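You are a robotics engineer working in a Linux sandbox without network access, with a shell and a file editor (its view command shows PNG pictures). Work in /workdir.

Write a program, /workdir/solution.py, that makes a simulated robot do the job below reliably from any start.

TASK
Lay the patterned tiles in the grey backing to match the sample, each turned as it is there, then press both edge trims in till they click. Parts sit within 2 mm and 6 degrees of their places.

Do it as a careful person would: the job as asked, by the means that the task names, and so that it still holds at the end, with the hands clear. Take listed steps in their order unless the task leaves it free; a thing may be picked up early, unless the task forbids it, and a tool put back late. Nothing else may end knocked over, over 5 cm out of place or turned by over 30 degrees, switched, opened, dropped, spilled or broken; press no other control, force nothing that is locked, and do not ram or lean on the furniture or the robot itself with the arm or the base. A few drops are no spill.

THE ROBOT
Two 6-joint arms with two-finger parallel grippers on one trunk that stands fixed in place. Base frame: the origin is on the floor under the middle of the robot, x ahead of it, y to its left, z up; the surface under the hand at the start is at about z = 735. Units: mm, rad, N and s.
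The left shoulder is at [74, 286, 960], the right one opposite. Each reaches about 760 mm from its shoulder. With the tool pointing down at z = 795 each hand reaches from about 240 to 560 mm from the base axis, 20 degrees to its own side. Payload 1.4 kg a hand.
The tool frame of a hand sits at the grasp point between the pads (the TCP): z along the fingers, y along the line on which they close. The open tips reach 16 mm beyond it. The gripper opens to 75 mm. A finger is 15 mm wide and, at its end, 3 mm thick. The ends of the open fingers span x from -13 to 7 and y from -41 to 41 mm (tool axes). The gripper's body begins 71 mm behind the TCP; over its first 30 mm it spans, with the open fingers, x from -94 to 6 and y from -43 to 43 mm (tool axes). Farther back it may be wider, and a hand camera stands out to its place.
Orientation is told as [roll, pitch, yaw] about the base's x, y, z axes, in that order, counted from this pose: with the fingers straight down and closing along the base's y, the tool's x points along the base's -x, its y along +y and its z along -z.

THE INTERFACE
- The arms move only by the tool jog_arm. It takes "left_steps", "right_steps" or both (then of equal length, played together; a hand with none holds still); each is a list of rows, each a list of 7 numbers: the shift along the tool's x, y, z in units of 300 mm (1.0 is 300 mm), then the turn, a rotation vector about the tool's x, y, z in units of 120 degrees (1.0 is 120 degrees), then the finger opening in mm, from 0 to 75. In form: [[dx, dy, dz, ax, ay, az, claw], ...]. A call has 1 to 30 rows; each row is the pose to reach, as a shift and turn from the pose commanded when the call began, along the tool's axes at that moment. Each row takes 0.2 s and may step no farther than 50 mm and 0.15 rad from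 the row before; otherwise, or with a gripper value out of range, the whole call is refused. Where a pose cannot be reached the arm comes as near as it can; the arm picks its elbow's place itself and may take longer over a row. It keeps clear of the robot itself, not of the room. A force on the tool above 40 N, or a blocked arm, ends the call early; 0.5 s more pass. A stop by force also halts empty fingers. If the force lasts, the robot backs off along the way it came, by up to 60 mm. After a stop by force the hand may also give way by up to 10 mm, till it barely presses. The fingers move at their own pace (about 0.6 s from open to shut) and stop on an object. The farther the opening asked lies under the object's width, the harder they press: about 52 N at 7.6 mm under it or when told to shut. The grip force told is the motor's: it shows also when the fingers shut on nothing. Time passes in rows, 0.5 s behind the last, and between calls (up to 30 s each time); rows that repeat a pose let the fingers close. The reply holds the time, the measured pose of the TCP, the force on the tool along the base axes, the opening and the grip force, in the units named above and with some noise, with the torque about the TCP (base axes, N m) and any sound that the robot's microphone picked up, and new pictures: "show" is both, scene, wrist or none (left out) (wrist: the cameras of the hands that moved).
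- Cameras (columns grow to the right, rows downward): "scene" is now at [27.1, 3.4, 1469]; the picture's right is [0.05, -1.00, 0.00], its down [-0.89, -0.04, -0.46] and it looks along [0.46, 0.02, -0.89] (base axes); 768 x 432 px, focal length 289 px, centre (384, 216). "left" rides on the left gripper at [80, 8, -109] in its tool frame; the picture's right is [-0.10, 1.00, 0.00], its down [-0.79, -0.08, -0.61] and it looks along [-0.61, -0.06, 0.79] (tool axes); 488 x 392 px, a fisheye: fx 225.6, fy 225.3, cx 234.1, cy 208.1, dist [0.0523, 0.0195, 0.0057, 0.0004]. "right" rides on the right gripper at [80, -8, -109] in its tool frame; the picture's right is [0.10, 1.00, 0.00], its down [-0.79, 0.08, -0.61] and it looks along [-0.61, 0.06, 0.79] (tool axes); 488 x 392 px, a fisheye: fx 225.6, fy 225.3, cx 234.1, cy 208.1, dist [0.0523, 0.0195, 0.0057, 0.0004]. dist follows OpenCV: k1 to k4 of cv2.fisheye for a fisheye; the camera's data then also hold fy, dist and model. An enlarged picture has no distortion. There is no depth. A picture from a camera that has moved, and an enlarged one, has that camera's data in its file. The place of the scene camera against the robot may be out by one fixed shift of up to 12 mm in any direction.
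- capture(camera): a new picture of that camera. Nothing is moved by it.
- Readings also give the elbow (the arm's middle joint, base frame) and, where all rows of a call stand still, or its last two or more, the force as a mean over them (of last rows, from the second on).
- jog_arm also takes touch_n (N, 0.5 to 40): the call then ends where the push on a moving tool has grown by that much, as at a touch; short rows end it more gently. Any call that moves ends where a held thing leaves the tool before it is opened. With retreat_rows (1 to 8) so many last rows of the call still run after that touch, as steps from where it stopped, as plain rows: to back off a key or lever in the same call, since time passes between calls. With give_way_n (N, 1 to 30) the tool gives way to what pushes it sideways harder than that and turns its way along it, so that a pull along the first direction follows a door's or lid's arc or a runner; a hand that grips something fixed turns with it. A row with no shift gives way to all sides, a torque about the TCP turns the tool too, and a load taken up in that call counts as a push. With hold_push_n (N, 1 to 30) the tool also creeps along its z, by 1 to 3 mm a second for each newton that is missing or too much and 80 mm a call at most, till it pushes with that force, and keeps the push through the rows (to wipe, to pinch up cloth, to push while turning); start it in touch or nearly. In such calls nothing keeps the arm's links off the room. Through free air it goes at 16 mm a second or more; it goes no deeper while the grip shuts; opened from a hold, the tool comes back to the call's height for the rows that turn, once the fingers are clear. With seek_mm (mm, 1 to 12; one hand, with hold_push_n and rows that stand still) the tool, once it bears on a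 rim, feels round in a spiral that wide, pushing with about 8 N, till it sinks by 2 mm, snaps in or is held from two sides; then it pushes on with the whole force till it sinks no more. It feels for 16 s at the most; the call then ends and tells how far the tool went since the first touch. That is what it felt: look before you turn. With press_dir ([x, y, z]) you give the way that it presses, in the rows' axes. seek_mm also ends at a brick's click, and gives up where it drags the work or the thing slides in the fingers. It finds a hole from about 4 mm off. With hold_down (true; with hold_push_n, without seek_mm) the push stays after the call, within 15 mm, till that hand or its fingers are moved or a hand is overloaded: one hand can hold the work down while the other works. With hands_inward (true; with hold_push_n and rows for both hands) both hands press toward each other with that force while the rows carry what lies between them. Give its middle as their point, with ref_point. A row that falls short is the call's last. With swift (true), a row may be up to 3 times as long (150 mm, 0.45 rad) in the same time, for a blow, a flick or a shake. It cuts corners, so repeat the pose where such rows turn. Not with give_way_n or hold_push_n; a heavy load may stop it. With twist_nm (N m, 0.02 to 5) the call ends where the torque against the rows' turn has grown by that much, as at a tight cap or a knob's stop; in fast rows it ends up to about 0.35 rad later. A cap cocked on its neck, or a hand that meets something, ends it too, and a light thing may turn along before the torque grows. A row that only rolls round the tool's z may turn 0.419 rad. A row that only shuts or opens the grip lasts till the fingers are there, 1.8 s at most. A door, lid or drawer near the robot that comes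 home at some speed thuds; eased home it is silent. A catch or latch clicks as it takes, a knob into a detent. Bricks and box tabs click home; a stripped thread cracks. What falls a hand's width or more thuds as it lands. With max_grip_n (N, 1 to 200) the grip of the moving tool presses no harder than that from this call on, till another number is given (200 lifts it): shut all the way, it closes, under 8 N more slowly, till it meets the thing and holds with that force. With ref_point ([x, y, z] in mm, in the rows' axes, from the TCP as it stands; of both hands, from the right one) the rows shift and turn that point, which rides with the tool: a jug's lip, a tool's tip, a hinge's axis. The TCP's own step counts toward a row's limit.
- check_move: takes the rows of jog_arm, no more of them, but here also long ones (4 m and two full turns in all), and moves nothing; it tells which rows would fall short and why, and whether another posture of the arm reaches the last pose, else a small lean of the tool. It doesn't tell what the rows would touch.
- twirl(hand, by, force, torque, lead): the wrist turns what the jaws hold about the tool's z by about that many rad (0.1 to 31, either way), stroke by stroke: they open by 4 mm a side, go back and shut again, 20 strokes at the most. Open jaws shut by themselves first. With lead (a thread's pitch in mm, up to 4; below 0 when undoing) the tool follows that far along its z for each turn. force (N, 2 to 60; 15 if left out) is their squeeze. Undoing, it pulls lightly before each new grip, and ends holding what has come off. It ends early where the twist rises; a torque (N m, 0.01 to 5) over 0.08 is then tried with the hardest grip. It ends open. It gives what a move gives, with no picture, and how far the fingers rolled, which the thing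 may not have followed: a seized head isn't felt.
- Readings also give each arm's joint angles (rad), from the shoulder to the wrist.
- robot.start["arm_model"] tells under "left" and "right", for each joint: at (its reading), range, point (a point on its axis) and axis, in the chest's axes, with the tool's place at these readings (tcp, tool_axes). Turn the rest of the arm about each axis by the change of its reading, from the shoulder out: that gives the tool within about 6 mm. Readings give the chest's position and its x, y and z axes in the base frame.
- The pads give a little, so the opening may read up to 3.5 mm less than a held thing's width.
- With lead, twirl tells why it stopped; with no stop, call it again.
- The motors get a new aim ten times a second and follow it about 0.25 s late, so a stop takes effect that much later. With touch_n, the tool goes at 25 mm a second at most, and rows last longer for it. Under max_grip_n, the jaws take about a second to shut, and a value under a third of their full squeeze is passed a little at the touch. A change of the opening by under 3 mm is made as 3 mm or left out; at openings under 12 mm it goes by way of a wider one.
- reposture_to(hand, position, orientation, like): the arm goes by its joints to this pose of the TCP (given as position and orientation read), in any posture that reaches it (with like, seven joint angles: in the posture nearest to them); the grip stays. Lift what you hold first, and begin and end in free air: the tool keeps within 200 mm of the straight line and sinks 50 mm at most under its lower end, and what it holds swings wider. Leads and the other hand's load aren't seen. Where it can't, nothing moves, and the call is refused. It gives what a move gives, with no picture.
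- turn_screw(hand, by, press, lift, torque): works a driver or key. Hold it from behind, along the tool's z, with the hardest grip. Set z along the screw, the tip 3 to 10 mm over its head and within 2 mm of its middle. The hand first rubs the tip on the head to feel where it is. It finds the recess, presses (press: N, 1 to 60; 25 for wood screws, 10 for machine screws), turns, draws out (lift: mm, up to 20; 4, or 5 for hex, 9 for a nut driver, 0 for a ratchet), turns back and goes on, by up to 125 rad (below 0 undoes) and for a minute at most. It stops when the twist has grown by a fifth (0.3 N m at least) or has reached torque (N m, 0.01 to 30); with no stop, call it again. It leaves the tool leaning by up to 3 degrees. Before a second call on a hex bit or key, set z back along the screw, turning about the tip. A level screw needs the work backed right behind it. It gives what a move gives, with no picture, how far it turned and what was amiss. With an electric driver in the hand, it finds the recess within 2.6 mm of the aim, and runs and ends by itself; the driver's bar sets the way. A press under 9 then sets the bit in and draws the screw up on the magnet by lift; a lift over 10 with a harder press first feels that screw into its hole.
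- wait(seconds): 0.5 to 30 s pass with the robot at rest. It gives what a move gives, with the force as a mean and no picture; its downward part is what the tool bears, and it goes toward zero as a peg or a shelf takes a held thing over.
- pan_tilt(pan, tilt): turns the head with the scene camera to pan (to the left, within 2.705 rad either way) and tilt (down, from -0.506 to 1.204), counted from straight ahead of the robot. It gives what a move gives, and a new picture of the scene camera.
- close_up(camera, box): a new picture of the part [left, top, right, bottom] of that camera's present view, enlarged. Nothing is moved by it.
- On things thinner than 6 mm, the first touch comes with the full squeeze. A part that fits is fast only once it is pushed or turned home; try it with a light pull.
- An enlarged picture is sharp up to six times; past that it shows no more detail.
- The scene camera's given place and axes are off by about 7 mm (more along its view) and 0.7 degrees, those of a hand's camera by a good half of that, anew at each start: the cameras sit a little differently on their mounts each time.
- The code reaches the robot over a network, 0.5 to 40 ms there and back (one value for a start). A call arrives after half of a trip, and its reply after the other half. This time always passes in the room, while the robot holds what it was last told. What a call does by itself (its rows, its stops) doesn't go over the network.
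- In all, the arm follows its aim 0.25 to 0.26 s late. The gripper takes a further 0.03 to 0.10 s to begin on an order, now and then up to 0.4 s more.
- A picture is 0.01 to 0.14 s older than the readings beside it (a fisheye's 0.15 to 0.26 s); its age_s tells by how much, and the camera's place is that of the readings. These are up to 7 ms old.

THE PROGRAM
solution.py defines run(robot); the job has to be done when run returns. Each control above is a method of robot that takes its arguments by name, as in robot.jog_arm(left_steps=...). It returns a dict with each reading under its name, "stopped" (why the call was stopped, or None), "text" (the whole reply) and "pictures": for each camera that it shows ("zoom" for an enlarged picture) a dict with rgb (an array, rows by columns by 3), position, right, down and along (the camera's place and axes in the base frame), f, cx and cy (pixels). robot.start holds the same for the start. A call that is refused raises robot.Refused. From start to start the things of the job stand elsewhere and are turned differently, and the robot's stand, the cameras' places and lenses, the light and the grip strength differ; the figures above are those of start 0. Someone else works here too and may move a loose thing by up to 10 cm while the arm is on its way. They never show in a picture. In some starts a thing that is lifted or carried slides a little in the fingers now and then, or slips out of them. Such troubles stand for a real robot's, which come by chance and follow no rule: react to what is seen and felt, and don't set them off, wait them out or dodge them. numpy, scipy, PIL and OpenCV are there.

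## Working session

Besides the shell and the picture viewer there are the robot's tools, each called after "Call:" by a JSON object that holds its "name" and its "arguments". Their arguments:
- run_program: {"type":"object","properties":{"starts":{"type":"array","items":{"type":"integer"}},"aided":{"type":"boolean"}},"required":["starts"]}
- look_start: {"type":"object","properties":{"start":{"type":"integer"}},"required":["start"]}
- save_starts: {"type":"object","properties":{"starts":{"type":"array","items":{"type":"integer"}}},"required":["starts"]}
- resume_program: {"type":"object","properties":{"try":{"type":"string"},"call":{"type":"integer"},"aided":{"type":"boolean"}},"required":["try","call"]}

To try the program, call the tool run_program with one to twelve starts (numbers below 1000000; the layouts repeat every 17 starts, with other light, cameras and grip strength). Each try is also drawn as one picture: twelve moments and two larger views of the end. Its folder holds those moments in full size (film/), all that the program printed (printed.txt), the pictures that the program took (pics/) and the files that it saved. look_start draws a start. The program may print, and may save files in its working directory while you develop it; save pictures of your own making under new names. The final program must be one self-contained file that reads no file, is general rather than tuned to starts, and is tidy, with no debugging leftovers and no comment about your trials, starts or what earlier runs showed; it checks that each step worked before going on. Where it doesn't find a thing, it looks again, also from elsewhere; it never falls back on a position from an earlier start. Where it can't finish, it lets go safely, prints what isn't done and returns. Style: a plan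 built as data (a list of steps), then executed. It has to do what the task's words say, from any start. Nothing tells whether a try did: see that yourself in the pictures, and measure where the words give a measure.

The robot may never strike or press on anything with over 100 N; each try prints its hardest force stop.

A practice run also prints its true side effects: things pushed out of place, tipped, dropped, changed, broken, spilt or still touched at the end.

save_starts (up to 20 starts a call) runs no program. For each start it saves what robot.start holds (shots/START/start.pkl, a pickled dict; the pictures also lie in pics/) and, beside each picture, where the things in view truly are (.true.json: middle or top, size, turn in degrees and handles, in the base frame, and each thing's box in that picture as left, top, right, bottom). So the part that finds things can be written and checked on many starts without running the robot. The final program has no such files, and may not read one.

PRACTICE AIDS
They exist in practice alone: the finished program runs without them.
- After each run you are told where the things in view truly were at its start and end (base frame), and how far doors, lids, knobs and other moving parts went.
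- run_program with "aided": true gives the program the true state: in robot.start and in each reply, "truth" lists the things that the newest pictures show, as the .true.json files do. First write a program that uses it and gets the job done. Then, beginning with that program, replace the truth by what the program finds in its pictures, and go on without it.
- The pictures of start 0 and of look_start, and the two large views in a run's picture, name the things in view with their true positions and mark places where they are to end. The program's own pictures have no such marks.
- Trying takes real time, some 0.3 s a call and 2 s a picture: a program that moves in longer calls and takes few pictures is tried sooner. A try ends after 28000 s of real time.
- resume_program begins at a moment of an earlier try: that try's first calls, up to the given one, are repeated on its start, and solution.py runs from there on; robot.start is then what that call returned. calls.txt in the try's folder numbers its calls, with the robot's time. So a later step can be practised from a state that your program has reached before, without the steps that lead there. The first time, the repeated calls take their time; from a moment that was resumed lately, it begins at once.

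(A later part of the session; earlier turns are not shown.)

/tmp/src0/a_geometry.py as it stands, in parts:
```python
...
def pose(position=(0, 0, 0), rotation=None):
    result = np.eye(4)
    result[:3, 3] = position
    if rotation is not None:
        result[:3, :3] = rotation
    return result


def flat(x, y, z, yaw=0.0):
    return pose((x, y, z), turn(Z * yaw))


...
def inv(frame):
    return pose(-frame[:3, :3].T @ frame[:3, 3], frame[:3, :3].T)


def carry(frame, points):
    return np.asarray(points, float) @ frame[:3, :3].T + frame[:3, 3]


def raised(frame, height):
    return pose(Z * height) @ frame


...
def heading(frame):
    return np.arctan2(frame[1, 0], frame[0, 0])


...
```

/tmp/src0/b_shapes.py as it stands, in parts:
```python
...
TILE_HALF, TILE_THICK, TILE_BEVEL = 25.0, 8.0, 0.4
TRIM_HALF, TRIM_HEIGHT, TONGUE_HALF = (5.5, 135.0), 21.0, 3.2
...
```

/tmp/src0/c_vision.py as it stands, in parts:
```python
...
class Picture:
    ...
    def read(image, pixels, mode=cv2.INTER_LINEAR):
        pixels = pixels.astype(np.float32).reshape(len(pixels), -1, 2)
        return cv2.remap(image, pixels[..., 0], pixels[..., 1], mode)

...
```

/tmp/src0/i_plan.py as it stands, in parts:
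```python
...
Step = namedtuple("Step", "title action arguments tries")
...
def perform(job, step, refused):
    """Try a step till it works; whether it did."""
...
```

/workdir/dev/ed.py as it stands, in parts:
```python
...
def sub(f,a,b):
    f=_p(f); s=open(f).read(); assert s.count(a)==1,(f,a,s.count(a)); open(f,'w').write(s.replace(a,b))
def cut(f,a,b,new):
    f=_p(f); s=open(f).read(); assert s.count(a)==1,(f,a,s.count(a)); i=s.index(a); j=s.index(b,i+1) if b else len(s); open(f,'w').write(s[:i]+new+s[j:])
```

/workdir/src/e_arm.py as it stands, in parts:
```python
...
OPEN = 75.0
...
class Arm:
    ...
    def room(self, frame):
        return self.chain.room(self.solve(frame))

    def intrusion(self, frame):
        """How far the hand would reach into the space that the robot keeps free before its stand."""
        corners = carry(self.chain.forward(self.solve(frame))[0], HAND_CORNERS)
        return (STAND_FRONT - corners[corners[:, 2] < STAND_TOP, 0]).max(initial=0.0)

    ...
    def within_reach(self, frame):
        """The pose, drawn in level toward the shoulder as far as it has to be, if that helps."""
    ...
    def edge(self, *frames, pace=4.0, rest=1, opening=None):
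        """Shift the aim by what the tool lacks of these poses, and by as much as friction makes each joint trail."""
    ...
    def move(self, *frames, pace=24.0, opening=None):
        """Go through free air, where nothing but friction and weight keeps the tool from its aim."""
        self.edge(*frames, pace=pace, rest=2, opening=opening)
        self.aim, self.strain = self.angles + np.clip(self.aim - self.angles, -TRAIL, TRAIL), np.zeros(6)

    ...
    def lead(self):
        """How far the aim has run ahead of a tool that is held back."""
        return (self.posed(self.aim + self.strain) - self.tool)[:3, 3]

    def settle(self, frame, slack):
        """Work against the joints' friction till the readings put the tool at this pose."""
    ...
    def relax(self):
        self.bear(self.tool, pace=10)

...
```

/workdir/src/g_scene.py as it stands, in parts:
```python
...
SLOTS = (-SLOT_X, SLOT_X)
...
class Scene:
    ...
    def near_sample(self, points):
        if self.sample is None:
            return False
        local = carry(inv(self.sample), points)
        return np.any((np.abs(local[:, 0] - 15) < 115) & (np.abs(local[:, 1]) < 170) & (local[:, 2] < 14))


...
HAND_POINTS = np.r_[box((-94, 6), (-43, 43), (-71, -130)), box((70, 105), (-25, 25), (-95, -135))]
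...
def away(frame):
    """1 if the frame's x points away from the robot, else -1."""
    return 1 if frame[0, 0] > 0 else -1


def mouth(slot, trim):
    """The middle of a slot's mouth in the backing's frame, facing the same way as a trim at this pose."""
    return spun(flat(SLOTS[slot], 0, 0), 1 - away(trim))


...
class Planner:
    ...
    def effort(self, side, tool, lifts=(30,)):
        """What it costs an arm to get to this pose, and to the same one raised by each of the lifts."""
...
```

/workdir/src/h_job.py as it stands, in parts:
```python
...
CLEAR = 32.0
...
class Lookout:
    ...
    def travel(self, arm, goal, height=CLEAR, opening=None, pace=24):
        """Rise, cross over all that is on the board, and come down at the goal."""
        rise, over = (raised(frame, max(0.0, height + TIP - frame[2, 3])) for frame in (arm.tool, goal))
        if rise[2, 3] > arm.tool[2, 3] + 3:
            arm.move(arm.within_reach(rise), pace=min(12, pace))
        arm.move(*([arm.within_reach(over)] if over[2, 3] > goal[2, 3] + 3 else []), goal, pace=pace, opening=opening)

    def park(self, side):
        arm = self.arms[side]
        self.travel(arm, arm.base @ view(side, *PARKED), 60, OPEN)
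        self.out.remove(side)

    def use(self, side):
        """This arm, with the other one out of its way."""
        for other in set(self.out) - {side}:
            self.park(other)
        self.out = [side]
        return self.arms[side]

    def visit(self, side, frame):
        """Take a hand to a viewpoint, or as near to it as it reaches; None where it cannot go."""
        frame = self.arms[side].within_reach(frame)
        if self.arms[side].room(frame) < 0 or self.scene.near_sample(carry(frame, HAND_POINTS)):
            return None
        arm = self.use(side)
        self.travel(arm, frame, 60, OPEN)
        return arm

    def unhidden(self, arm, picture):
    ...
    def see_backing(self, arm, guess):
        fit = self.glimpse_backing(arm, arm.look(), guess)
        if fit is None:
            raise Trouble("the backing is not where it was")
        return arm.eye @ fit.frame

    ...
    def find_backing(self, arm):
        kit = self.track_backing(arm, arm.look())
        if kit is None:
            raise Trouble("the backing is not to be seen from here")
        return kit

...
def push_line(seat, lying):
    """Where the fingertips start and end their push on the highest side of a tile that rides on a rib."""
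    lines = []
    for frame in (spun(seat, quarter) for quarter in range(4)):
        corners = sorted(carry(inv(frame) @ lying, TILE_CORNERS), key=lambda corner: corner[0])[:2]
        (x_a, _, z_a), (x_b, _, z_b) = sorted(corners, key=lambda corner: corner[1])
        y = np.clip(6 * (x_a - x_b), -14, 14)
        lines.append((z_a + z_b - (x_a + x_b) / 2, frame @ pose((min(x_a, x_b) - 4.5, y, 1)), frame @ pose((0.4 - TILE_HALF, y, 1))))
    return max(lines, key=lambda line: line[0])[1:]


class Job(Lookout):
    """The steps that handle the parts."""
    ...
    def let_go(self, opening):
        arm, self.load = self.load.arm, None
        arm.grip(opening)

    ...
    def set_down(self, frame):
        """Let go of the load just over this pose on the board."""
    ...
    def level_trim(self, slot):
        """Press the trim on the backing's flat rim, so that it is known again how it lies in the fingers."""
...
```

```bash
cd /workdir; sed -n 300,600p src/h_job.py; cat src/i_plan.py; cat dev/trace.py dev/fault.py dev/ed.py dev/lg.sh
```

```text
        if fit.support < 0.6:
            raise Trouble("the tile is not to be seen between the fingers")
        load.in_hand = arm.mount @ fit.frame

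    def put_tile(self, cell):
        """Hold the tile just over its cell, with the fingertips above its neighbours, and let it drop in."""
        load, arm, seat = self.load, self.load.arm, self.scene.seat(cell)
        self.travel(arm, raised(self.scene.kit @ seat, 22) @ inv(load.in_hand))
        self.see_held_tile()
        kit = self.find_backing(arm)
        if norm((kit @ seat - arm.tool @ load.in_hand)[:2, 3]) > 12:
            self.travel(arm, raised(kit @ seat, 22) @ inv(load.in_hand))
            kit = self.find_backing(arm)
        for attempt in range(7):
            depth = -finger_ends(inv(load.in_hand), arm.gap)[:, 2].min()
            goal = raised(seat, max(RIB_TOP + 0.8, depth + 1.5))
            if attempt == 0:
                arm.move(raised(kit @ goal, 1.5) @ inv(load.in_hand), pace=6)
            arm.settle(kit @ goal @ inv(load.in_hand), 0.45)
            self.see_held_tile()
            kit = self.see_backing(arm, kit)
            misses = np.abs(corner_misses(arm.tool @ load.in_hand, kit @ goal))
            if misses[:, :2].max() < 0.75 + 0.08 * attempt and misses[:, 2].max() < 1.5:
                break
        else:
            raise Trouble("the tile does not come to rest over its cell")
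        self.let_go(57)
        self.scene.fill(cell)
        arm.move(raised(arm.tool, 18), pace=7)
        arm.grip(OPEN)
        self.inspect(arm, cell)

    def inspect(self, arm, cell):
        """Look closely at a cell's tile: the doubt about it ends if it lies flat there, else it gets a push."""
        scene, seat, kind = self.scene, self.scene.seat(cell), self.scene.wanted[cell][0]
        kit = self.find_backing(arm)
        frame = self.see_tile(arm, kind, kit @ seat, 9)
        if frame is None or not scene.near_seat(cell, inv(kit) @ frame):
            scene.laid.remove(cell)
            scene.doubtful.remove(cell)
            self.miss(arm, Part(kind, kit @ seat), f"the {kind} tile is not in its cell")
        misses = corner_misses(frame, kit @ seat)
        if np.abs(misses[:, :2]).max() < 1.8 and misses[:, 2].max() < 2.2:
            scene.doubtful.remove(cell)
        else:
            self.nudge(cell, inv(kit) @ frame)

    def reach_for(self, topic, frame, grips, opening, lifts=TOUCHING):
        """Bring the fingertips over a pose in the backing's frame; the arm and the grip that do it."""
        side, grip = self.planner.touch(topic, self.scene.kit @ frame, grips, lifts, self.out[0])
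        arm = self.use(side)
        self.travel(arm, raised(self.scene.kit @ frame @ grip, 20), opening=opening)
        return arm, grip

    def nudge(self, cell, lying):
        """Push a tile that rides on a rib into its cell, with the shut fingertips against its high side."""
        start, end = push_line(flat(*CELLS[cell], TILE_THICK), lying)
        arm, grip = self.reach_for(f"push tile {cell + 1}", start, PUSH_GRIPS, 0)
        kit = self.find_backing(arm)
        for height in (6, 0):
            arm.move(raised(kit @ start @ grip, height), pace=5)
            arm.settle(raised(kit @ start @ grip, height), 0.5 + height / 10)
            kit = self.see_backing(arm, kit)
        arm.settle(kit @ start @ grip, 0.5)
        arm.edge(kit @ end @ grip, pace=1.5)
        arm.settle(kit @ end @ grip, 0.5)
        arm.move(raised(kit @ start @ grip, 8), pace=5)

    def clear_doubts(self):
        """Inspect and push the doubtful tiles till each is seen to lie flat in its cell."""
        for cell in sorted(self.scene.doubtful):
            for _ in range(4):
                if cell in self.scene.doubtful:
                    arm, _ = self.reach_for(f"look at tile {cell + 1}", self.scene.seat(cell), TOUCH_GRIPS, OPEN)
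                    self.inspect(arm, cell)
        if self.scene.doubtful:
            raise Trouble("a tile does not go into its cell")

    def set_down(self, frame):
        """Let go of the load just over this pose on the board."""
        load, arm = self.load, self.load.arm
        self.travel(arm, raised(frame, 22) @ inv(load.in_hand))
        kit = self.track_backing(arm, arm.look())
        goal = raised(frame if kit is None else kit @ inv(self.scene.kit) @ frame, 2.5) @ inv(load.in_hand)
        arm.move(goal, pace=6)
        arm.settle(goal, 1.2)
        self.let_go(arm.gap + 13)
        self.scene.loose.append(Part(load.part.kind, frame))

    def lay_tile(self, cell):
        """Fill one cell of the backing as the sample shows it."""
        for _ in range(8):
            if self.load is None:
                self.search()
                self.clear_doubts()
                if cell in self.scene.laid:
                    return
                self.take_tile(self.planner.tile_move(cell))
            move = self.load.move
            if move.spot is None:
                self.put_tile(move.cell)
            else:
                self.set_down(move.spot)
        raise Trouble("no tile gets to the cell")

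    def check_tiles(self):
        """See that every cell shows what the sample shows, and lay anew what does not."""
        scene, unseen = self.scene, set(range(len(CELLS)))
        for cell in sorted(unseen - scene.laid):
            self.lay_tile(cell)
        for side, place in itertools.product(sorted(SIDES, key=lambda side: side not in self.out), CHECK_VIEWS):
            if unseen and (arm := self.visit(side, scene.kit @ view(side, *place))):
                picture = arm.look()
                kit = self.track_backing(arm, picture)
                for cell in list(unseen) if kit is not None else ():
                    kind, seat = scene.wanted[cell][0], inv(arm.eye) @ kit @ scene.seat(cell)
                    fit = picture.fit(seat, TILE_FINE[kind], (3, 2, 1.2), belief((3, 3, 0.3), (0.005, 0.005, 0.1)))
                    if fit.support > 0.7 and shows(picture, kind, seat, 0.4) and np.abs(corner_misses(fit.frame, seat)).max() < 2:
                        unseen.remove(cell)
        scene.doubtful = unseen
        self.clear_doubts()

    def take_trim(self, move):
        """Find the trim's near end from above, look again from just over it, and grip it."""
        trim, place, (side, grip) = move
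        arm = self.use(side)
        for shift in (25, 85, -55, 145):
            self.travel(arm, arm.within_reach(raised(place @ pose(Y * shift) @ grip, 45)), opening=OPEN)
            if (frame := self.see_trim(arm, trim, place, (14, 120))) is not None:
                arm.move(raised(frame @ grip, 16), pace=8, opening=TRIM_OPENING)
                arm.settle(raised(frame @ grip, 16), 1.6)
                frame = self.see_trim(arm, trim, trim.frame, (4, 5))
                break
        if frame is None:
            self.miss(arm, trim, "the trim is not where it was")
        arm.move(frame @ grip, pace=8)
        arm.settle(frame @ grip, 0.7)
        for either in self.arms.values():
            either.clicks = 0
        self.close_on(arm, trim, frame, move, 0, 200)
        self.see_held_trim()

    def see_held_trim(self):
        """Measure how far along its length the trim is held."""
        load, arm = self.load, self.load.arm
        picture, guess = arm.look(), inv(arm.mount) @ load.in_hand
        for spread in (14, 40):
            fit = fit_trim(picture, guess, (1, spread), HELD_TRIM)
            if shows_trim(picture, fit):
                load.in_hand = load.in_hand @ pose(Y * (inv(guess) @ fit.frame)[1, 3])
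                return

    def tongue(self, groove, lean):
        """The held trim's lower edge in a slot's frame: at its near end, under the grip and at its far end."""
        load = self.load
        stations = (TRIM_HALF[1], inv(load.in_hand)[1, 3], -TRIM_HALF[1])
        edge = [(-TONGUE_HALF * lean, y, -TRIM_HEIGHT) for y in stations]
        return carry(inv(groove) @ load.arm.tool @ load.in_hand, edge) * (lean, 1, 1)

    def level_trim(self, slot):
        """Press the trim on the backing's flat rim, so that it is known again how it lies in the fingers."""
        load, arm = self.load, self.load.arm
        rim = pose((np.sign(SLOTS[slot]) * 10.5, 0, TRIM_HEIGHT)) @ mouth(slot, arm.tool @ load.in_hand)
        self.travel(arm, raised(self.scene.kit @ rim, 20) @ inv(load.in_hand), CLEAR + 3, pace=9)
        kit = self.find_backing(arm)
        arm.move(raised(kit @ rim, 10) @ inv(load.in_hand), pace=6)
        arm.settle(raised(kit @ rim, 10) @ inv(load.in_hand), 1.0)
        for _ in range(9):
            if arm.lead[2] > -9:
                arm.edge(raised(kit @ rim, (inv(kit) @ arm.tool @ load.in_hand)[2, 3] - TRIM_HEIGHT - 4) @ inv(load.in_hand))
        kit = self.see_backing(arm, kit)
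        lying = inv(kit) @ arm.tool @ load.in_hand
        load.in_hand = inv(arm.tool) @ kit @ flat(*lying[:2, 3], TRIM_HEIGHT, heading(lying))
        arm.relax()

    def enter_slot(self, slot):
        """Dip one corner of the tongue into the slot, slide it to the slot's end, and lower the rest."""
        load, arm, scene = self.load, self.load.arm, self.scene
        groove = mouth(slot, arm.tool @ load.in_hand)
        lean = self.planner.trim_lean(arm.side, scene.kit @ groove, inv(load.in_hand))

        def tool(kit, *corner):
            return entering(kit @ groove, lean, *corner) @ inv(load.in_hand)

        self.travel(arm, raised(tool(scene.kit, *OVER_SLOT), 14), pace=9)
        self.see_held_trim()
        kit = self.find_backing(arm)
        for _ in range(4):
            arm.move(tool(kit, *OVER_SLOT), pace=6)
            arm.settle(tool(kit, *OVER_SLOT), 1.0)
            kit = self.see_backing(arm, kit)
            points = self.tongue(kit @ groove, lean)
            if np.all(np.abs(points[0] - OVER_SLOT) < (1.2, 1.5, 2.0)):
                break
        for _ in range(16):
            stages = [stage for stage in ENTRY if not stage.done(*points)]
            if ENTRY[-1] not in stages or norm(arm.lead) > 20:
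                break
            arm.edge(tool(kit, *stages[0].aim(points[0])), pace=3)
            kit = self.see_backing(arm, kit)
            points = self.tongue(kit @ groove, lean)
        if not ENTRY[-1].done(*points):
            raise Trouble("the trim did not go into its slot")
        self.push(arm, arm.tool, FIRM_PUSH)
        if not arm.clicks and self.tongue(self.see_backing(arm, kit) @ groove, lean)[1, 2] > -5.3:
            raise Trouble("the trim is only part way in its slot")

    def push(self, arm, touch, limit):
        """Press down from a light touch, some newtons more at a time, till there is a click or the limit is reached."""
        clicks, depth = arm.clicks, max(10.0, -arm.lead[2] + 3)
        while arm.clicks == clicks and arm.force[2] < limit and depth < 125:
            arm.bear(raised(touch, -depth))
            if arm.tool[2, 3] < touch[2, 3] - 10:
                raise Trouble("the fingers slid off the trim")
            depth += np.clip(4 * depth / max(arm.force[2], 1), 3, 12)
        arm.relax()

    def insert_trim(self, slot):
        """Set a trim in one of the backing's slots and press it down with the hand that holds it."""
        if self.load is None:
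            self.search()
            self.take_trim(self.planner.trim_move(slot))
        arm = self.load.arm
        if not arm.clicks:
            self.level_trim(slot)
            self.enter_slot(slot)
        self.let_go(15)
        self.scene.slotted.add(slot)
        arm.move(raised(arm.tool, 25), pace=8)

    def press_trim(self, slot):
        """Press harder on the middle of a trim that has not clicked yet, with the shut fingertips."""
        if self.clicked:
            return
        top = flat(SLOTS[slot], 0, TRIM_RESTING)
        arm, grip = self.reach_for("press the trim", top, TOUCH_GRIPS, 0, PRESSING)
        kit = self.find_backing(arm)
        arm.move(raised(kit @ top @ grip, 4), pace=5)
        arm.settle(raised(kit @ top @ grip, 3), 0.7)
        touch = self.see_backing(arm, kit) @ top @ grip
        arm.settle(raised(touch, 1), 0.7)
        self.push(arm, touch, HARDEST_PUSH)
        arm.move(raised(arm.tool, 20), pace=8)
        if not self.clicked:
            raise Trouble("the trim did not click")

    @property
    def clicked(self):
        """Whether a click has been heard since the last trim was taken."""
        return any(arm.clicks for arm in self.arms.values())

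    def recover(self):
        """Ease off, see whether the load is still there, and get clear of the board."""
        for arm in (self.arms[side] for side in self.out):
            arm.relax()
            if self.load and not self.load.held:
                self.lost, self.load = Loss(arm.side, arm.tool @ self.load.in_hand), None
            if self.load and self.load.part.kind == "trim" and arm.clicks:
                continue
            if self.load is None:
                arm.grip(min(OPEN, max(arm.opening, arm.gap + 8 * (arm.gap > arm.opening + 2))))
            arm.move(arm.within_reach(raised(arm.tool, max(5.0, 50 + TIP - arm.tool[2, 3]))), pace=8)

    def withdraw(self):
        """Put back what is still in a hand, and take the hands away."""
        if load := self.load:
            places = [pose(X * shift) @ load.part.frame for shift in (0, 15, -15, 30, -30)]
            self.set_down(min(places, key=lambda place: np.isinf(self.planner.effort(load.arm.side, place @ inv(load.in_hand)))))
        for side in list(self.out):
            self.park(side)


# ---------------------------------------------------------------- the plan

Step = namedtuple("Step", "title action arguments tries")

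PLAN = [
    Step("find the backing with the left camera", Job.locate, ("left",), 2),
    Step("read the sample", Job.read_sample, ("left",), 2),
    Step("survey the left side", Job.survey, ("left",), 3),
    Step("find the backing with the right camera", Job.locate, ("right",), 2),
    Step("survey the right side", Job.survey, ("right",), 3),
    Step("find all parts", Job.find_parts, (), 3),
    *(Step(f"lay the tile in row {row + 1}, column {column + 1}", Job.lay_tile, (5 * row + column,), 8)
      for column in range(5) for row in range(2)),
    Step("check the tiles", Job.check_tiles, (), 6),
    Step("press the near trim into its slot", Job.insert_trim, (0,), 8),
    Step("make the near trim click", Job.press_trim, (0,), 5),
    Step("press the far trim into its slot", Job.insert_trim, (1,), 8),
    Step("make the far trim click", Job.press_trim, (1,), 5),
    Step("check the finished panel", Job.check_tiles, (), 3),
]
WITHDRAW = Step("take the hands away", Job.withdraw, (), 4)


def perform(job, step, refused):
    """Try a step till it works; whether it did."""
    job.planner.tried.clear()
    for attempt in range(step.tries):
        try:
            if attempt:
                job.recover()
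            step.action(job, *step.arguments)
            return True
        except (Trouble, refused) as trouble:
            print(f"{step.title}: {trouble}")
    return False


def run(robot):
    job, undone = Job(robot), list(PLAN)
    while undone and perform(job, undone[0], robot.Refused):
        undone.pop(0)
    if undone:
        perform(job, Step("get clear", Job.recover, (), 2), robot.Refused)
    if not perform(job, WITHDRAW, robot.Refused):
        undone.append(WITHDRAW)
    print("Not done: " + "; ".join(step.title for step in undone) if undone else "The tiles are laid and both trims have clicked home.")


import pickle, copy, builtins, traceback, time as _time
np.set_printoptions(precision=1, suppress=True, linewidth=200)
U = np.repeat([1, DEG], 3)
def _things(rep):
    t = rep.get('truth') or []
    return [x for x in (t.get('things', []) if isinstance(t, dict) else t) if 'shirt' not in x['name']]
class _S: seen = []; n = 0; t = 0.0; lines = []; looks = []; states = {}; job = None; fmax = 0; jogs = []
def log(*a): _S.lines.append('%4d %5.0f ' % (_S.n, _S.t) + ' '.join(str(x) for x in a))
def print(*a): log('!!', *a); builtins.print('%d %.0f' % (_S.n, _S.t), *a)
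class _Robot:
    def __init__(s, r): _S.seen = [(t['name'], np.array(t['centre'])) for t in _things(r.start)]; s.r = r; s.start = r.start; s.Refused = r.Refused
    def __getattr__(s, k):
        def f(**kw):
            rep = getattr(s.r, k)(**kw); _S.n += 1; _S.t = rep.get('time_s', _S.t)
            if k == 'jog_arm':
                side = 'left' if 'left_steps' in kw else 'right'
                extra = [l for l in rep['text'].split('\n') if l and not l.startswith(('left_', 'right_', 'time', 'chest', 'head', 'truth', 'left joints', 'right joints'))]
                F = np.array(rep[side + '_contact_force'])
                _S.jogs.append((_S.n, side, len(kw[side + '_steps']), rep[side + '_position'], F, rep[side + '_finger_gap']))
                if extra or norm(F) > 7: log('   jog', side, 'F', F, 'gap', rep[side + '_finger_gap'], extra)
            for t in _things(rep):
                c = np.array(t['centre']); key = t['name']
                if not any(n == key and norm(c - o) < 2.5 for n, o in _S.seen):
                    _S.seen.append((key, c)); l = _S.job and _S.job.load
                    if not (l and l.part.kind in key and c[2] > 771): log('      TRUTH', key, c, t.get('yaw'), t.get('tilt'))
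            return rep
        return f
def _wrap(cls, name, after=None, before=None):
    old = getattr(cls, name)
    def new(self, *a, **k):
        if before: before(self, *a, **k)
        r = old(self, *a, **k)
        if after: after(self, r, *a, **k)
        return r
    setattr(cls, name, new)
def _u(T): return untwist(T) / U
def _look(a, p, zoom=None):
    j = _S.job; l = j.load
    _S.looks.append((_S.n, a.side, a.tool, a.mount, a.gap, copy.deepcopy(j.scene), l and (l.part.kind, l.in_hand)))
_wrap(Arm, 'look', _look)
_wrap(Arm, 'find_fingers', lambda a, r: log('fingers', a.side, r, a.mount[:3, 3]))
_fb = fit_backing
def fit_backing(*a, **k): _S.fb = _fb(*a, **k); return _S.fb
_fh = fit_held_tile
def fit_held_tile(p, k, f, c):
    r = _fh(p, k, f, c); log('    heldtile %.2f' % r.support, _u(inv(f) @ r.frame)); return r
_S.rf = (None, 0, 0)
_fr = fit_trim
def fit_trim(*a, **k): _S.fr = _fr(*a, **k); return _S.fr
_rf = read_face
def read_face(*a, **k): _S.rf = _rf(*a, **k); return _S.rf
_so = stands_out
def stands_out(*a, **k): _S.so = _so(*a, **k); return _S.so
_cm = corner_misses
def corner_misses(f, g):
    r = _cm(f, g); log('      miss', _u(inv(g) @ f), 'xy %.2f' % np.abs(r[:, :2]).max()); return r
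_wrap(Job, 'glimpse_backing', lambda j, r, a, p, g: log('    kit %.2f n%d' % (_S.fb.support, _S.fb.count), _u(inv(g) @ a.eye @ _S.fb.frame), 'NO' * (r is None)))
_rt = refit_tile
def refit_tile(p, k, f, s): _S.ft = _rt(p, k, f, s); _S.refits.append((_S.n, k, f, s, _S.ft.frame, _S.ft.support)); return _S.ft
_S.refits = []
_wrap(Job, 'see_tile', lambda j, r, a, k, g, s: log('    tile %.2f %s%d %.2f' % (_S.ft.support, str(_S.rf[0])[0], _S.rf[1], _S.rf[2]), _u(inv(g) @ a.eye @ _S.ft.frame), 'NO' * (r is None), 'F', a.force))
_wrap(Job, 'scan', lambda j, r, a: log('  scan', a.side, a.tool[:3, 3].round(), 'missing', dict(j.scene.missing()), 'loose', len(j.scene.loose)))
_wrap(Job, 'find_parts', lambda j, r: log('parts', [(p.kind[0], p.frame[:3, 3].round().astype(int).tolist(), round(heading(p.frame) / DEG)) for p in j.scene.loose]))
_wrap(Job, 'read_sample', lambda j, r, s: log('sample', ' '.join(k[0] + str(q) for k, q in j.scene.wanted), _u(j.scene.sample)))
_wrap(Job, 'take_tile', None, lambda j, m: log(' take', m.tile.kind, m.tile.frame[:3, 3].round(), m.grip.side, 'pitch %.0f' % ((np.pi - tilt(m.grip.frame)) / DEG), 'cell', m.cell, m.spot is not None and m.spot[:2, 3]))
_wrap(Job, 'take_trim', None, lambda j, m: log(' take trim', m.trim.frame[:3, 3].round(), m.grip.side, 'head %.0f' % (heading(m.place) / DEG), 'lean', (m.place @ m.grip.frame)[:2, 2] / -DEG, 'off %.0f' % carry(m.grip.frame, Z * TIP)[1]))
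_wrap(Job, 'see_trim', lambda j, r, a, t, g, s: log('    trim %.2f' % _S.fr.support, 'NO' if r is None else _u(inv(g) @ t.frame)))
_wrap(Job, 'close_on', lambda j, r, a, *k: log('  held gap', a.gap, 'F', a.force), lambda j, a, p, *k: log('  close'))
_wrap(Job, 'see_held_trim', lambda j, r: log('  held trim %.2f' % _S.fr.support, _tr(j.load.in_hand)))
def _tr(h): return np.r_[carry(inv(h), Z * TIP), np.arcsin(h[2, 1]) / DEG, np.arcsin(h[1, 2]) / DEG]
_wrap(Job, 'tongue', lambda j, r, g, l: log('      tongue', l * away(g), r[0], 'held %.1f' % r[1, 2], 'far', r[2, [0, 2]], 'F', j.load.arm.force, 'L', j.load.arm.lead))
_wrap(Job, 'spot_fallen_trim', lambda j, r, p, k, g, s: log('    fallen', _u(g)[[0, 1, 2, 5]], None if r is None else _u(r)[[0, 1, 2, 5]]))
_wrap(Job, 'level_trim', lambda j, r, s: log('  levelled', _tr(j.load.in_hand)))
_wrap(Job, 'push', lambda j, r, a, *k: log('  pushed; clicks', a.clicks))
_wrap(Job, 'nudge', lambda j, r, *a: log('  NUDGED'))
_wrap(Job, 'reach_for', lambda j, r, t, f, *a: log('  reach', t, r[0].side, _u(f)[[0, 1, 2, 5]], 'lean %.0f' % ((np.pi - tilt(r[1])) / DEG)))
_wrap(Job, 'let_go', lambda j, r, *a: log('  let go'))
_wrap(Job, 'recover', None, lambda j: log(' recover'))
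_init = Job.__init__
def _i(j, r): _init(j, r); _S.job = j
Job.__init__ = _i
_perform = perform
def _state(job):
    robots = [a.robot for a in job.arms.values()]
    for a in job.arms.values(): a.robot = None
    lens = [a.lens for a in job.arms.values()]
    for a in job.arms.values(): a.lens = None
    try:
        d = dict(arms={k: {n: v for n, v in vars(a).items() if n not in ('chain', 'robot', 'lens')} for k, a in job.arms.items()}, out=list(job.out),
                 scene={**vars(job.scene), 'loose': [(p.kind, p.frame) for p in job.scene.loose]})
        return pickle.dumps(d)
    finally:
        for a, r, l in zip(job.arms.values(), robots, lens): a.robot, a.lens = r, l
def perform(job, step, refused):
    log('STEP', step.title); _S.states[step.title] = (_S.n, _state(job)); return _perform(job, step, refused)
_run = run
def run(robot):
    try: _run(_Robot(robot))
    except Exception: print(traceback.format_exc())
    finally:
        open('log.txt', 'w').write('\n'.join(_S.lines) + '\n')
        looks = [(*l[:5], {**vars(l[5]), 'loose': [(p.kind, p.frame) for p in l[5].loose]}, l[6]) for l in _S.looks]
        pickle.dump((looks, _S.states, _S.jogs, _S.refits), open('trace.pkl', 'wb'))

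_rng = None; _dropped = set()
def _seed(j):
    global _rng
    if _rng is None: _rng = np.random.default_rng(int(abs(j.arms['left'].robot.start['left_position'][0]) * 1000 + abs(j.arms['right'].robot.start['right_position'][1]) * 10))
    return _rng
def _offset(j, opening):
    l = j.load; r = _seed(j)
    if l.part.kind != 'trim' and l.move.spot is None and l.move.cell not in _dropped and r.random() < 0.3:
        _dropped.add(l.move.cell); a = r.uniform(0, 2 * np.pi); d = r.uniform(2.5, 5); yaw = r.uniform(-6, 6) * DEG
        t = l.arm.tool @ l.in_hand
        goal = pose((d * np.cos(a), d * np.sin(a), 3.5)) @ t @ flat(0, 0, 0, yaw) @ inv(l.in_hand)
        l.arm.move(raised(l.arm.tool, 3.5), pace=4); l.arm.move(goal, pace=4)
        log('FAULT tile', l.move.cell, np.round([d * np.cos(a), d * np.sin(a), yaw / DEG], 1))
_wrap(Job, 'let_go', None, _offset)
def _drop(j, slot):
    l = j.load; r = _seed(j)
    if ('t', slot) not in _dropped:
        _dropped.add(('t', slot))
        rim = pose((np.sign(SLOTS[slot]) * 10.5, 0, TRIM_HEIGHT + 20)) @ mouth(slot, l.arm.tool @ l.in_hand)
        goal = between(l.arm.tool, j.scene.kit @ rim @ inv(l.in_hand), r.uniform(0.3, 1.03))
        j.travel(l.arm, goal, CLEAR + 3, pace=9); log('FAULT trim', _u(l.arm.tool @ l.in_hand)); l.arm.grip(24)
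        raise Trouble('forced drop')
_wrap(Job, 'level_trim', None, _drop)
import os
def _p(f): return '/workdir/'+f if '/' in f else '/workdir/src/'+f
def sub(f,a,b):
    f=_p(f); s=open(f).read(); assert s.count(a)==1,(f,a,s.count(a)); open(f,'w').write(s.replace(a,b))
def cut(f,a,b,new):
    f=_p(f); s=open(f).read(); assert s.count(a)==1,(f,a,s.count(a)); i=s.index(a); j=s.index(b,i+1) if b else len(s); open(f,'w').write(s[:i]+new+s[j:])
#!/bin/bash
# lg.sh run from to
grep -v 'jog.*\[".* joints allow[^"]*"\]$' /workdir/runs/$1/log.txt | awk -v a=${2:-0} -v b=${3:-99999} '$1>=a && $1<=b' | sed -e 's/  */ /g' -e 's/\[ /[/g' -e 's/ \]/]/g' | cut -c1-${4:-170}
```

```bash
cd /workdir; ls runs | tr '\n' ' '; echo; grep -H '!!' runs/01[0-7]*/log.txt | grep -v 'forced' | sed -e 's/runs.//' -e 's/.log.txt//' -e 's/  */ /g' | cut -c1-170 | grep -v 'tiles are laid' | head -90
```

```text
002_start1 003_start7 004_start7 005_start1 005_start11 005_start8 006_start1 006_start11 007_start1 007_start11 008_start11 009_start11 010_start11 011_start11 011_start9 012_start13 012_start5 012_start9 013_start0 013_start5 013_start9 014_start17 014_start18 014_start19 014_start20 014_start21 014_start22 014_start23 014_start24 014_start25 014_start26 014_start27 014_start28 015_start22 015_start25 016_start18 017_start29 017_start30 017_start31 017_start32 017_start33 017_start34 017_start35 017_start36 017_start37 017_start38 017_start39 017_start40 018_start33 018_start34 018_start39 018_start41 018_start42 018_start43 018_start52 018_start53 
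013_start0: 353 426 !! stand the near trim in its slot: the trim is not where it was
013_start0: 361 440 !! stand the near trim in its slot: the trim is not where it was
013_start0: 399 490 !! stand the near trim in its slot: the trim did not go into its slot
013_start0: 467 569 !! stand the far trim in its slot: the backing is not where it was
013_start0: 491 595 !! stand the far trim in its slot: the backing is not where it was
013_start0: 511 618 !! stand the far trim in its slot: the backing is not where it was
013_start0: 534 643 !! stand the far trim in its slot: the backing is not where it was
013_start0: 550 661 !! stand the far trim in its slot: the backing is not where it was
013_start0: 574 687 !! stand the far trim in its slot: the backing is not where it was
013_start0: 600 716 !! stand the far trim in its slot: the backing is not where it was
013_start0: 622 740 !! stand the far trim in its slot: the backing is not where it was
013_start0: 624 743 !! take the hands away: the right arm does not reach that far
013_start0: 626 745 !! take the hands away: the right arm does not reach that far
013_start0: 628 747 !! take the hands away: the right arm does not reach that far
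013_start0: 630 749 !! take the hands away: the right arm does not reach that far
013_start0: 630 749 !! Not done: stand the far trim in its slot; press the far trim home; check the finished panel; take the hands away
013_start5: 101 152 !! lay the tile in row 1, column 2: the right arm stopped: stopped in row 9 (right hand): the held thing left the tool; the commanded pose is now the 
013_start5: 256 332 !! lay the tile in row 2, column 3: the green tile is not where it was
013_start5: 267 349 !! lay the tile in row 2, column 3: the green tile is not where it was
013_start5: 275 364 !! lay the tile in row 2, column 3: the green tile is not where it was
013_start5: 286 380 !! lay the tile in row 2, column 3: the green tile is not where it was
013_start5: 294 396 !! lay the tile in row 2, column 3: the green tile is not where it was
013_start5: 304 411 !! lay the tile in row 2, column 3: the green tile is not where it was
013_start5: 312 426 !! lay the tile in row 2, column 3: the green tile is not where it was
013_start5: 323 443 !! lay the tile in row 2, column 3: the green tile is not where it was
013_start5: 328 455 !! Not done: lay the tile in row 2, column 3; lay the tile in row 1, column 4; lay the tile in row 2, column 4; lay the tile in row 1, column 5; lay t
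013_start9: 71 116 !! lay the tile in row 2, column 1: the fingers did not get hold of the yellow part
013_start9: 417 524 !! stand the far trim in its slot: the fingers did not get hold of the trim part
013_start9: 438 558 !! stand the far trim in its slot: the backing is not to be seen from here
013_start9: 449 570 !! stand the far trim in its slot: the backing is not where it was
013_start9: 461 583 !! stand the far trim in its slot: the backing is not where it was
013_start9: 473 596 !! stand the far trim in its slot: the backing is not where it was
013_start9: 484 608 !! stand the far trim in its slot: the backing is not where it was
013_start9: 502 628 !! stand the far trim in its slot: the backing is not to be seen from here
013_start9: 507 634 !! stand the far trim in its slot: the backing is not to be seen from here
013_start9: 516 646 !! take the hands away: something holds the left hand back
013_start9: 528 667 !! Not done: stand the far trim in its slot; press the far trim home; check the finished panel
014_start17: 445 551 !! stand the far trim in its slot: the right arm stopped: stopped in row 7 (right hand): the held thing left the tool; the commanded pose is now the 
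014_start17: 488 603 !! stand the far trim in its slot: the trim did not go into its slot
014_start17: 551 686 !! press the far trim home: the fingers slid off the trim
014_start18: 267 348 !! lay the tile in row 1, column 4: the tile is not to be seen between the fingers
014_start18: 374 478 !! stand the near trim in its slot: the left arm stopped: out of reach
014_start18: 382 495 !! stand the near trim in its slot: the right arm stopped: out of reach
014_start18: 388 501 !! stand the near trim in its slot: the right arm stopped: out of reach
014_start18: 396 519 !! stand the near trim in its slot: the left arm stopped: out of reach
014_start18: 402 525 !! stand the near trim in its slot: the left arm stopped: out of reach
014_start18: 410 542 !! stand the near trim in its slot: the right arm stopped: out of reach
014_start18: 416 549 !! stand the near trim in its slot: the right arm stopped: out of reach
014_start18: 424 566 !! stand the near trim in its slot: the left arm stopped: out of reach
014_start18: 429 577 !! Not done: stand the near trim in its slot; press the near trim home; stand the far trim in its slot; press the far trim home; check the finished p
014_start19: 393 501 !! stand the near trim in its slot: the trim is not where it was
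014_start19: 405 526 !! stand the near trim in its slot: the trim is not where it was
014_start19: 481 636 !! stand the far trim in its slot: the left arm stopped: stopped in row 8 (left hand): the held thing left the tool; the commanded pose is now the me
014_start19: 527 692 !! stand the far trim in its slot: the trim did not go into its slot
014_start19: 560 727 !! stand the far trim in its slot: the trim did not go into its slot
014_start19: 599 766 !! stand the far trim in its slot: the trim did not go into its slot
014_start19: 633 801 !! stand the far trim in its slot: the trim did not go into its slot
014_start19: 666 836 !! stand the far trim in its slot: the trim did not go into its slot
014_start19: 702 873 !! stand the far trim in its slot: the trim did not go into its slot
014_start19: 740 911 !! stand the far trim in its slot: the trim did not go into its slot
014_start19: 749 924 !! take the hands away: something holds the left hand back
014_start19: 758 936 !! take the hands away: something holds the left hand back
014_start19: 772 958 !! Not done: stand the far trim in its slot; press the far trim home; check the finished panel
014_start20: 510 610 !! stand the far trim in its slot: the trim did not go into its slot
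014_start21: 271 364 !! lay the tile in row 1, column 4: the tile is not to be seen between the fingers
014_start21: 293 381 !! lay the tile in row 1, column 4: the tile is not to be seen between the fingers
014_start21: 332 409 !! lay the tile in row 1, column 4: the tile does not come to rest over its cell
014_start21: 419 488 !! lay the tile in row 1, column 4: the yellow tile does not go into its cell
014_start21: 453 528 !! lay the tile in row 1, column 4: something holds the left hand back
014_start21: 464 538 !! lay the tile in row 1, column 4: something holds the left hand back
014_start21: 485 557 !! lay the tile in row 1, column 4: something holds the left hand back
014_start21: 500 571 !! lay the tile in row 1, column 4: something holds the left hand back
014_start21: 508 587 !! Not done: lay the tile in row 1, column 4; lay the tile in row 2, column 4; lay the tile in row 1, column 5; lay the tile in row 2, column 5; chec
014_start22: 164 219 !! lay the tile in row 2, column 1: the yellow tile does not go into its cell
014_start22: 412 502 !! lay the tile in row 2, column 3: the green tile does not go into its cell
014_start22: 438 543 !! lay the tile in row 2, column 3: something holds the left hand back
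014_start22: 452 559 !! lay the tile in row 2, column 3: something holds the left hand back
014_start22: 466 575 !! lay the tile in row 2, column 3: something holds the left hand back
014_start22: 477 592 !! lay the tile in row 2, column 3: something holds the left hand back
014_start22: 490 610 !! lay the tile in row 2, column 3: something holds the left hand back
014_start22: 502 624 !! lay the tile in row 2, column 3: something holds the left hand back
014_start22: 518 653 !! lay the tile in row 2, column 3: something holds the right hand back
014_start22: 524 667 !! Not done: lay the tile in row 2, column 3; lay the tile in row 1, column 4; lay the tile in row 2, column 4; lay the tile in row 1, column 5; lay 
014_start23: 186 231 !! lay the tile in row 1, column 2: the yellow tile does not go into its cell
014_start23: 317 389 !! lay the tile in row 1, column 3: the tile is not to be seen between the fingers
014_start23: 321 393 !! lay the tile in row 1, column 3: the tile is not to be seen between the fingers
014_start23: 325 397 !! lay the tile in row 1, column 3: the tile is not to be seen between the fingers
014_start23: 329 401 !! lay the tile in row 1, column 3: the tile is not to be seen between the fingers
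014_start23: 333 405 !! lay the tile in row 1, column 3: the tile is not to be seen between the fingers
014_start23: 337 409 !! lay the tile in row 1, column 3: the tile is not to be seen between the fingers
```

```bash
cd /workdir; grep -H '!!' runs/01[5-7]*/log.txt | grep -v 'forced' | sed -e 's/runs.//' -e 's/.log.txt//' -e 's/  */ /g' | cut -c1-150 | awk '{k=$1; c[k]++; if (c[k]<=6) print}' | head -70
```

```text
017_start29: 456 585 !! The tiles are laid and both trims have clicked home.
017_start30: 422 536 !! The tiles are laid and both trims have clicked home.
017_start31: 376 494 !! press the near trim into its slot: the trim did not go into its slot
017_start31: 409 525 !! press the near trim into its slot: the trim did not go into its slot
017_start31: 442 557 !! press the near trim into its slot: the trim did not go into its slot
017_start31: 507 625 !! make the near trim click: the right arm stopped: out of reach
017_start31: 526 646 !! make the near trim click: the right arm stopped: out of reach
017_start31: 555 692 !! press the far trim into its slot: the trim is not where it was
017_start32: 441 563 !! The tiles are laid and both trims have clicked home.
017_start33: 227 301 !! lay the tile in row 1, column 4: the left arm stopped: stopped in row 10 (left hand): the held thing left the tool; the comman
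017_start33: 370 471 !! press the near trim into its slot: no arm can reach to carry a trim
017_start33: 373 474 !! press the near trim into its slot: no arm can reach to carry a trim
017_start33: 376 478 !! press the near trim into its slot: no arm can reach to carry a trim
017_start33: 379 481 !! press the near trim into its slot: no arm can reach to carry a trim
017_start33: 382 484 !! press the near trim into its slot: no arm can reach to carry a trim
017_start34: 25 40 !! find the backing with the left camera: the left camera does not find the backing
017_start34: 52 82 !! find the backing with the left camera: the left camera does not find the backing
017_start34: 56 88 !! Not done: find the backing with the left camera; read the sample; survey the left side; find the backing with the right camera; 
017_start35: 447 535 !! press the far trim into its slot: the trim did not go into its slot
017_start35: 491 595 !! The tiles are laid and both trims have clicked home.
017_start36: 499 583 !! The tiles are laid and both trims have clicked home.
017_start37: 527 634 !! The tiles are laid and both trims have clicked home.
017_start38: 482 576 !! The tiles are laid and both trims have clicked home.
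017_start39: 44 85 !! lay the tile in row 1, column 1: the right arm stopped: stopped in row 6 (right hand): the held thing left the tool; the command
017_start39: 467 570 !! press the near trim into its slot: the left arm stopped: stopped in row 10 (left hand): the held thing left the tool; the comm
017_start39: 629 864 !! press the far trim into its slot: no arm can reach to carry a trim
017_start39: 682 975 !! press the far trim into its slot: no arm can reach to carry a trim
017_start39: 735 1086 !! press the far trim into its slot: no arm can reach to carry a trim
017_start39: 788 1198 !! press the far trim into its slot: no arm can reach to carry a trim
017_start39:1000 1647 !! press the far trim into its slot: no arm can reach to carry a trim
017_start39:1004 1656 !! Not done: press the far trim into its slot; make the far trim click; check the finished panel
017_start40: 361 469 !! lay the tile in row 2, column 5: the left arm stopped: stopped in row 7 (left hand): the held thing left the tool; the command
017_start40: 513 657 !! The tiles are laid and both trims have clicked home.
```

```bash
cd /workdir; for r in 014_start17:445 014_start19:481; do n=${r#*:}; dev/lg.sh ${r%:*} $((n-8)) $((n+6)) 150; echo; done
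```

```text
 439 543 kit 0.99 n346 [3.5 -0.9 -0.1 -0.2 -0.5 -0.2] 
 443 548 close trimfit 0.75 n154 [179.1 -57.1 -8.2 -0.7 0.2 177.5]
 445 551 jog right F [-1.2 0.2 -1.4] gap 0.0 ['stopped in row 7 (right hand): the held thing left the tool; the commanded pose is now the measured one
 445 551 TRUTH aluminium edge trim [593. -33. 758.] -92.0 13
 445 551 !! stand the far trim in its slot: the right arm stopped: stopped in row 7 (right hand): the held thing left the tool; the commanded pose is 
 445 551 recover
 451 561 kit 0.99 n655 [0.6 -2.9 -1.1 -0.3 0.4 -0.3] 
 451 561 scan right [52. -164. 138.] missing {} loose 1
 451 561 take trim [180. -58. 3.] right flip 0 pitch 20 roll 14

 478 632 close trimfit 0.88 n162 [132.3 -47.7 -13.7 0.8 -0.6 -3.9]
 481 636 jog left F [0.9 0. -0.9] gap 0.0 ['stopped in row 8 (left hand): the held thing left the tool; the commanded pose is now the measured one']
 481 636 TRUTH aluminium edge trim [543. 75. 762.] -94.0 2
 481 636 !! stand the far trim in its slot: the left arm stopped: stopped in row 8 (left hand): the held thing left the tool; the commanded pose is no
 481 636 recover
 487 646 kit 0.90 n575 [0.6 0.6 0.1 -0.2 -0. 0.2] 
 487 646 scan left [60. 22. 140.] missing {} loose 1
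 487 646 take trim [129. -58. 3.] left flip 2 pitch 20 roll 0
```

```bash
cd /workdir; for r in 013_start5:101 017_start33:227 017_start39:44 017_start39:467 017_start40:361; do n=${r#*:}; dev/lg.sh ${r%:*} $((n-6)) $((n)) 110 | grep -v '!!\|recover\|kit \|miss'; echo; done; sed -n 440,446p runs/014_start17/calls.txt | cut -c1-200
```

```text
 96 146 tile 1.00 y0 0.84 [0.5 0.4 -0.1 0.2 -0.2 0.1] F [-1.2 0.5 -0.7]
 99 148 tile 0.94 y0 0.84 [-0.6 -0.5 -0.5 -0.3 -0.2 -0.1] F [2.3 0.3 -0.4]
 99 148 close
 101 152 jog right F [-4.8 1.5 -0.4] gap 40.3 ["right joints allow a turn about the tool's z of: [0.349, -3.66

 221 292 tile 1.00 y0 0.98 [0.2 -0.4 0.2 -0.1 0. 0.1] F [0.3 0.3 0.7]
 223 293 tile 0.92 y0 0.98 [0.2 0. 0. 0.1 -0. 0.] F [-0.2 -0.7 0.3]
 223 293 close
 225 298 held gap 49.2 F [-0.6 0.3 -0.6]
 227 301 jog left F [-1.6 0.8 -1.1] gap 40.5 ['stopped in row 10 (left hand): the held thing left the tool; th
 227 301 TRUTH yellow patterned tile [314. 272. 771.] -134.0 12

 40 80 tile 0.95 b3 0.28 [-1. 0.7 0.1 0.2 0.1 0.2] F [-0.5 -1.1 -0.8]
 42 81 tile 0.95 b3 0.28 [-1.2 -0.3 -0.1 -0.1 0.1 0.2] F [0.5 0.1 -0.3]
 42 81 close
 44 85 jog right F [-0.1 -0.1 -1.2] gap 41.8 ['stopped in row 6 (right hand): the held thing left the tool; th

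 462 562 close
 464 566 held gap 10.1 F [2. -0.5 -2.]
 465 566 held trim 0.68 [0. 39.4 -6.8 -20.1 0.]
 467 570 jog left F [3.1 -1.6 -0.3] gap 0.0 ['stopped in row 10 (left hand): the held thing left the tool; the

 356 463 tile 1.00 g0 0.86 [-0.1 -0.3 0.1 -0.1 0.1 -0.] F [-0.1 0.4 0.3]
 359 465 tile 1.00 g0 0.86 [0.8 0.2 0. 0.1 -0.1 -0.1] F [-1.4 0.3 0.]
 359 465 close
 361 469 jog left F [-1.5 0.1 -0.2] gap 40.3 ['stopped in row 7 (left hand): the held thing left the tool; the
 361 469 TRUTH yellow patterned tile [481. 350. 759.] -89.0 0

440 544.8 s jog_arm
441 545.7 s jog_arm
442 546.7 s jog_arm
443 547.6 s jog_arm
444 549.0 s jog_arm
445 550.6 s jog_arm
446 551.6 s jog_arm
```

```bash
cd /workdir; cat > /tmp/e1.py <<'EOF'
exec(open('dev/ed.py').read())
sub('h_job.py','''        frame = self.arms[side].within_reach(frame)
        if self.arms[side].room(frame) < 0 or self.scene.near_sample(carry(frame, HAND_POINTS)):
            return None
        arm = self.use(side)
        self.travel(arm, frame, 60, OPEN)
        return arm
''','''        arm = self.arms[side]
        frame = arm.within_reach(frame)
        if arm.room(frame) < 0 or arm.intrusion(frame) > 0 or self.scene.near_sample(carry(frame, HAND_POINTS)):
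            return None
        self.travel(self.use(side), frame, 60, OPEN)
        return arm
''')
sub('h_job.py','''        arm.move(goal, pace=6)
        arm.settle(goal, 1.2)
        self.let_go(arm.gap + 13)
''','''        arm.move(raised(goal, 4), pace=6)
        arm.move(goal, pace=4)
        self.let_go(arm.gap + 13)
''')
sub('h_job.py','frame @ pose((0.4 - TILE_HALF, y, 1))','frame @ pose((1.2 - TILE_HALF, y, 1))')
cut('h_job.py','    def level_trim(self, slot):','    def enter_slot','''    def level_trim(self, slot):
        """Press the trim on the flat tiles, so that it is known again how it lies in the fingers."""
        load, arm = self.load, self.load.arm
        rest = pose((-SLOTS[slot] / 2, 0, TILE_THICK + TRIM_HEIGHT)) @ mouth(slot, arm.tool @ load.in_hand)

        def tool(kit, height):
            return raised(kit @ rest, height) @ inv(load.in_hand)

        self.travel(arm, tool(self.scene.kit, 12), CLEAR + 3, pace=9)
        kit = self.find_backing(arm)
        arm.move(tool(kit, 9), pace=6)
        arm.settle(tool(kit, 9), 1.0)
        for _ in range(9):
            if arm.lead[2] > -9:
                arm.edge(tool(kit, (inv(kit @ rest) @ arm.tool @ load.in_hand)[2, 3] - 4))
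        kit = self.see_backing(arm, kit)
        lying = inv(kit) @ arm.tool @ load.in_hand
        load.in_hand = inv(arm.tool) @ kit @ flat(*lying[:2, 3], rest[2, 3], heading(lying))
        arm.relax()

''')
cut('h_job.py','    def withdraw(self):',None,'''    def put_back(self):
        """Set down what is still in a hand, about where it came from."""
        if load := self.load:
            places = [pose(X * shift) @ load.part.frame for shift in (0, 15, -15, 30, -30)]
            self.set_down(min(places, key=lambda place: np.isinf(self.planner.effort(load.arm.side, place @ inv(load.in_hand)))))

    def withdraw(self):
        """Take the empty hands away."""
        if self.load:
            self.let_go(OPEN)
        for side in list(self.out):
            self.park(side)
''')
cut('i_plan.py','WITHDRAW = Step','def perform','''GIVING_UP = [Step("get clear", Job.recover, (), 2), Step("put back what is held", Job.put_back, (), 3)]
WITHDRAW = Step("take the hands away", Job.withdraw, (), 4)


''')
sub('i_plan.py','''    if undone:
        perform(job, Step("get clear", Job.recover, (), 2), robot.Refused)
''','''    for step in GIVING_UP if undone else ():
        perform(job, step, robot.Refused)
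''')
EOF
python /tmp/e1.py; grep -n "intrusion\|hold\b" dev/p2.py | head; dev/lg.sh 018_start33 0 99999 140 | grep -n 'NUDGED\|miss\|reach' | sed -n 1,10p
```

```text
6: 8 15 scan left [-37. 62. 151.] missing {'blue': 1, 'yellow': 1, 'green': 1} loose 9
8: 10 19 scan left [-57. 52. 133.] missing {'blue': 1, 'yellow': 1} loose 10
10: 12 26 scan left [-40. 149. 110.] missing {'blue': 1, 'yellow': 1} loose 10
12: 14 32 scan left [0. 214. 149.] missing {'blue': 1, 'yellow': 1} loose 10
14: 16 37 scan left [120. 89. 152.] missing {'blue': 1, 'yellow': 1} loose 10
19: 22 52 scan right [-41. -65. 150.] missing {} loose 12
21: 24 55 scan right [-57. -51. 129.] missing {} loose 12
23: 26 61 scan right [-40. -147. 112.] missing {} loose 12
25: 28 66 scan right [3. -215. 152.] missing {} loose 12
27: 30 70 scan right [116. -92. 155.] missing {} loose 12
```

```bash
cd /workdir; grep -n 'out of reach' runs/018_start33/log.txt | head -4 | cut -c1-700; n=$(grep -m1 '!!.*out of reach' runs/018_start33/log.txt | awk '{print $1}'); dev/lg.sh 018_start33 $((n-14)) $n 140 | grep scan; grep -h 'out of reach' runs/*/log.txt | grep -o 'out of reach[^]]*' | sed -e 's/[0-9.]\+/N/g' | cut -c1-200 | sort | uniq -c | sort -rn | head
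```

```text
388: 589   741    jog left F [-0.1 -1.1 -0.4] gap 75.0 ["left hand out of reach, approached as far as the arm can: row 7 (row 7: the arm would meet the robot's body; short by 12.0 mm and 0.0 rad)"]
389: 589   741 !! press the far trim into its slot: the left arm stopped: out of reach
400: 601   766    jog left F [ 0.7 -0.7  0.2] gap 75.0 ["left hand out of reach, approached as far as the arm can: row 7 (row 7: the arm would meet the robot's body; short by 10.0 mm and 0.0 rad)"]
401: 601   766 !! press the far trim into its slot: the left arm stopped: out of reach
 582 724 scan left [142. -2. 137.] missing {'trim': 1} loose 0
 584 729 scan left [142. -1. 137.] missing {'trim': 1} loose 0
 586 732 scan left [141. 1. 137.] missing {'trim': 1} loose 0
 588 738 scan left [-131. 57. 152.] missing {'trim': 1} loose 0
     19 out of reach, approached as far as the arm can: row N (row N: the arm would meet the robot's body; short by N mm and N rad)"
     19 out of reach
```

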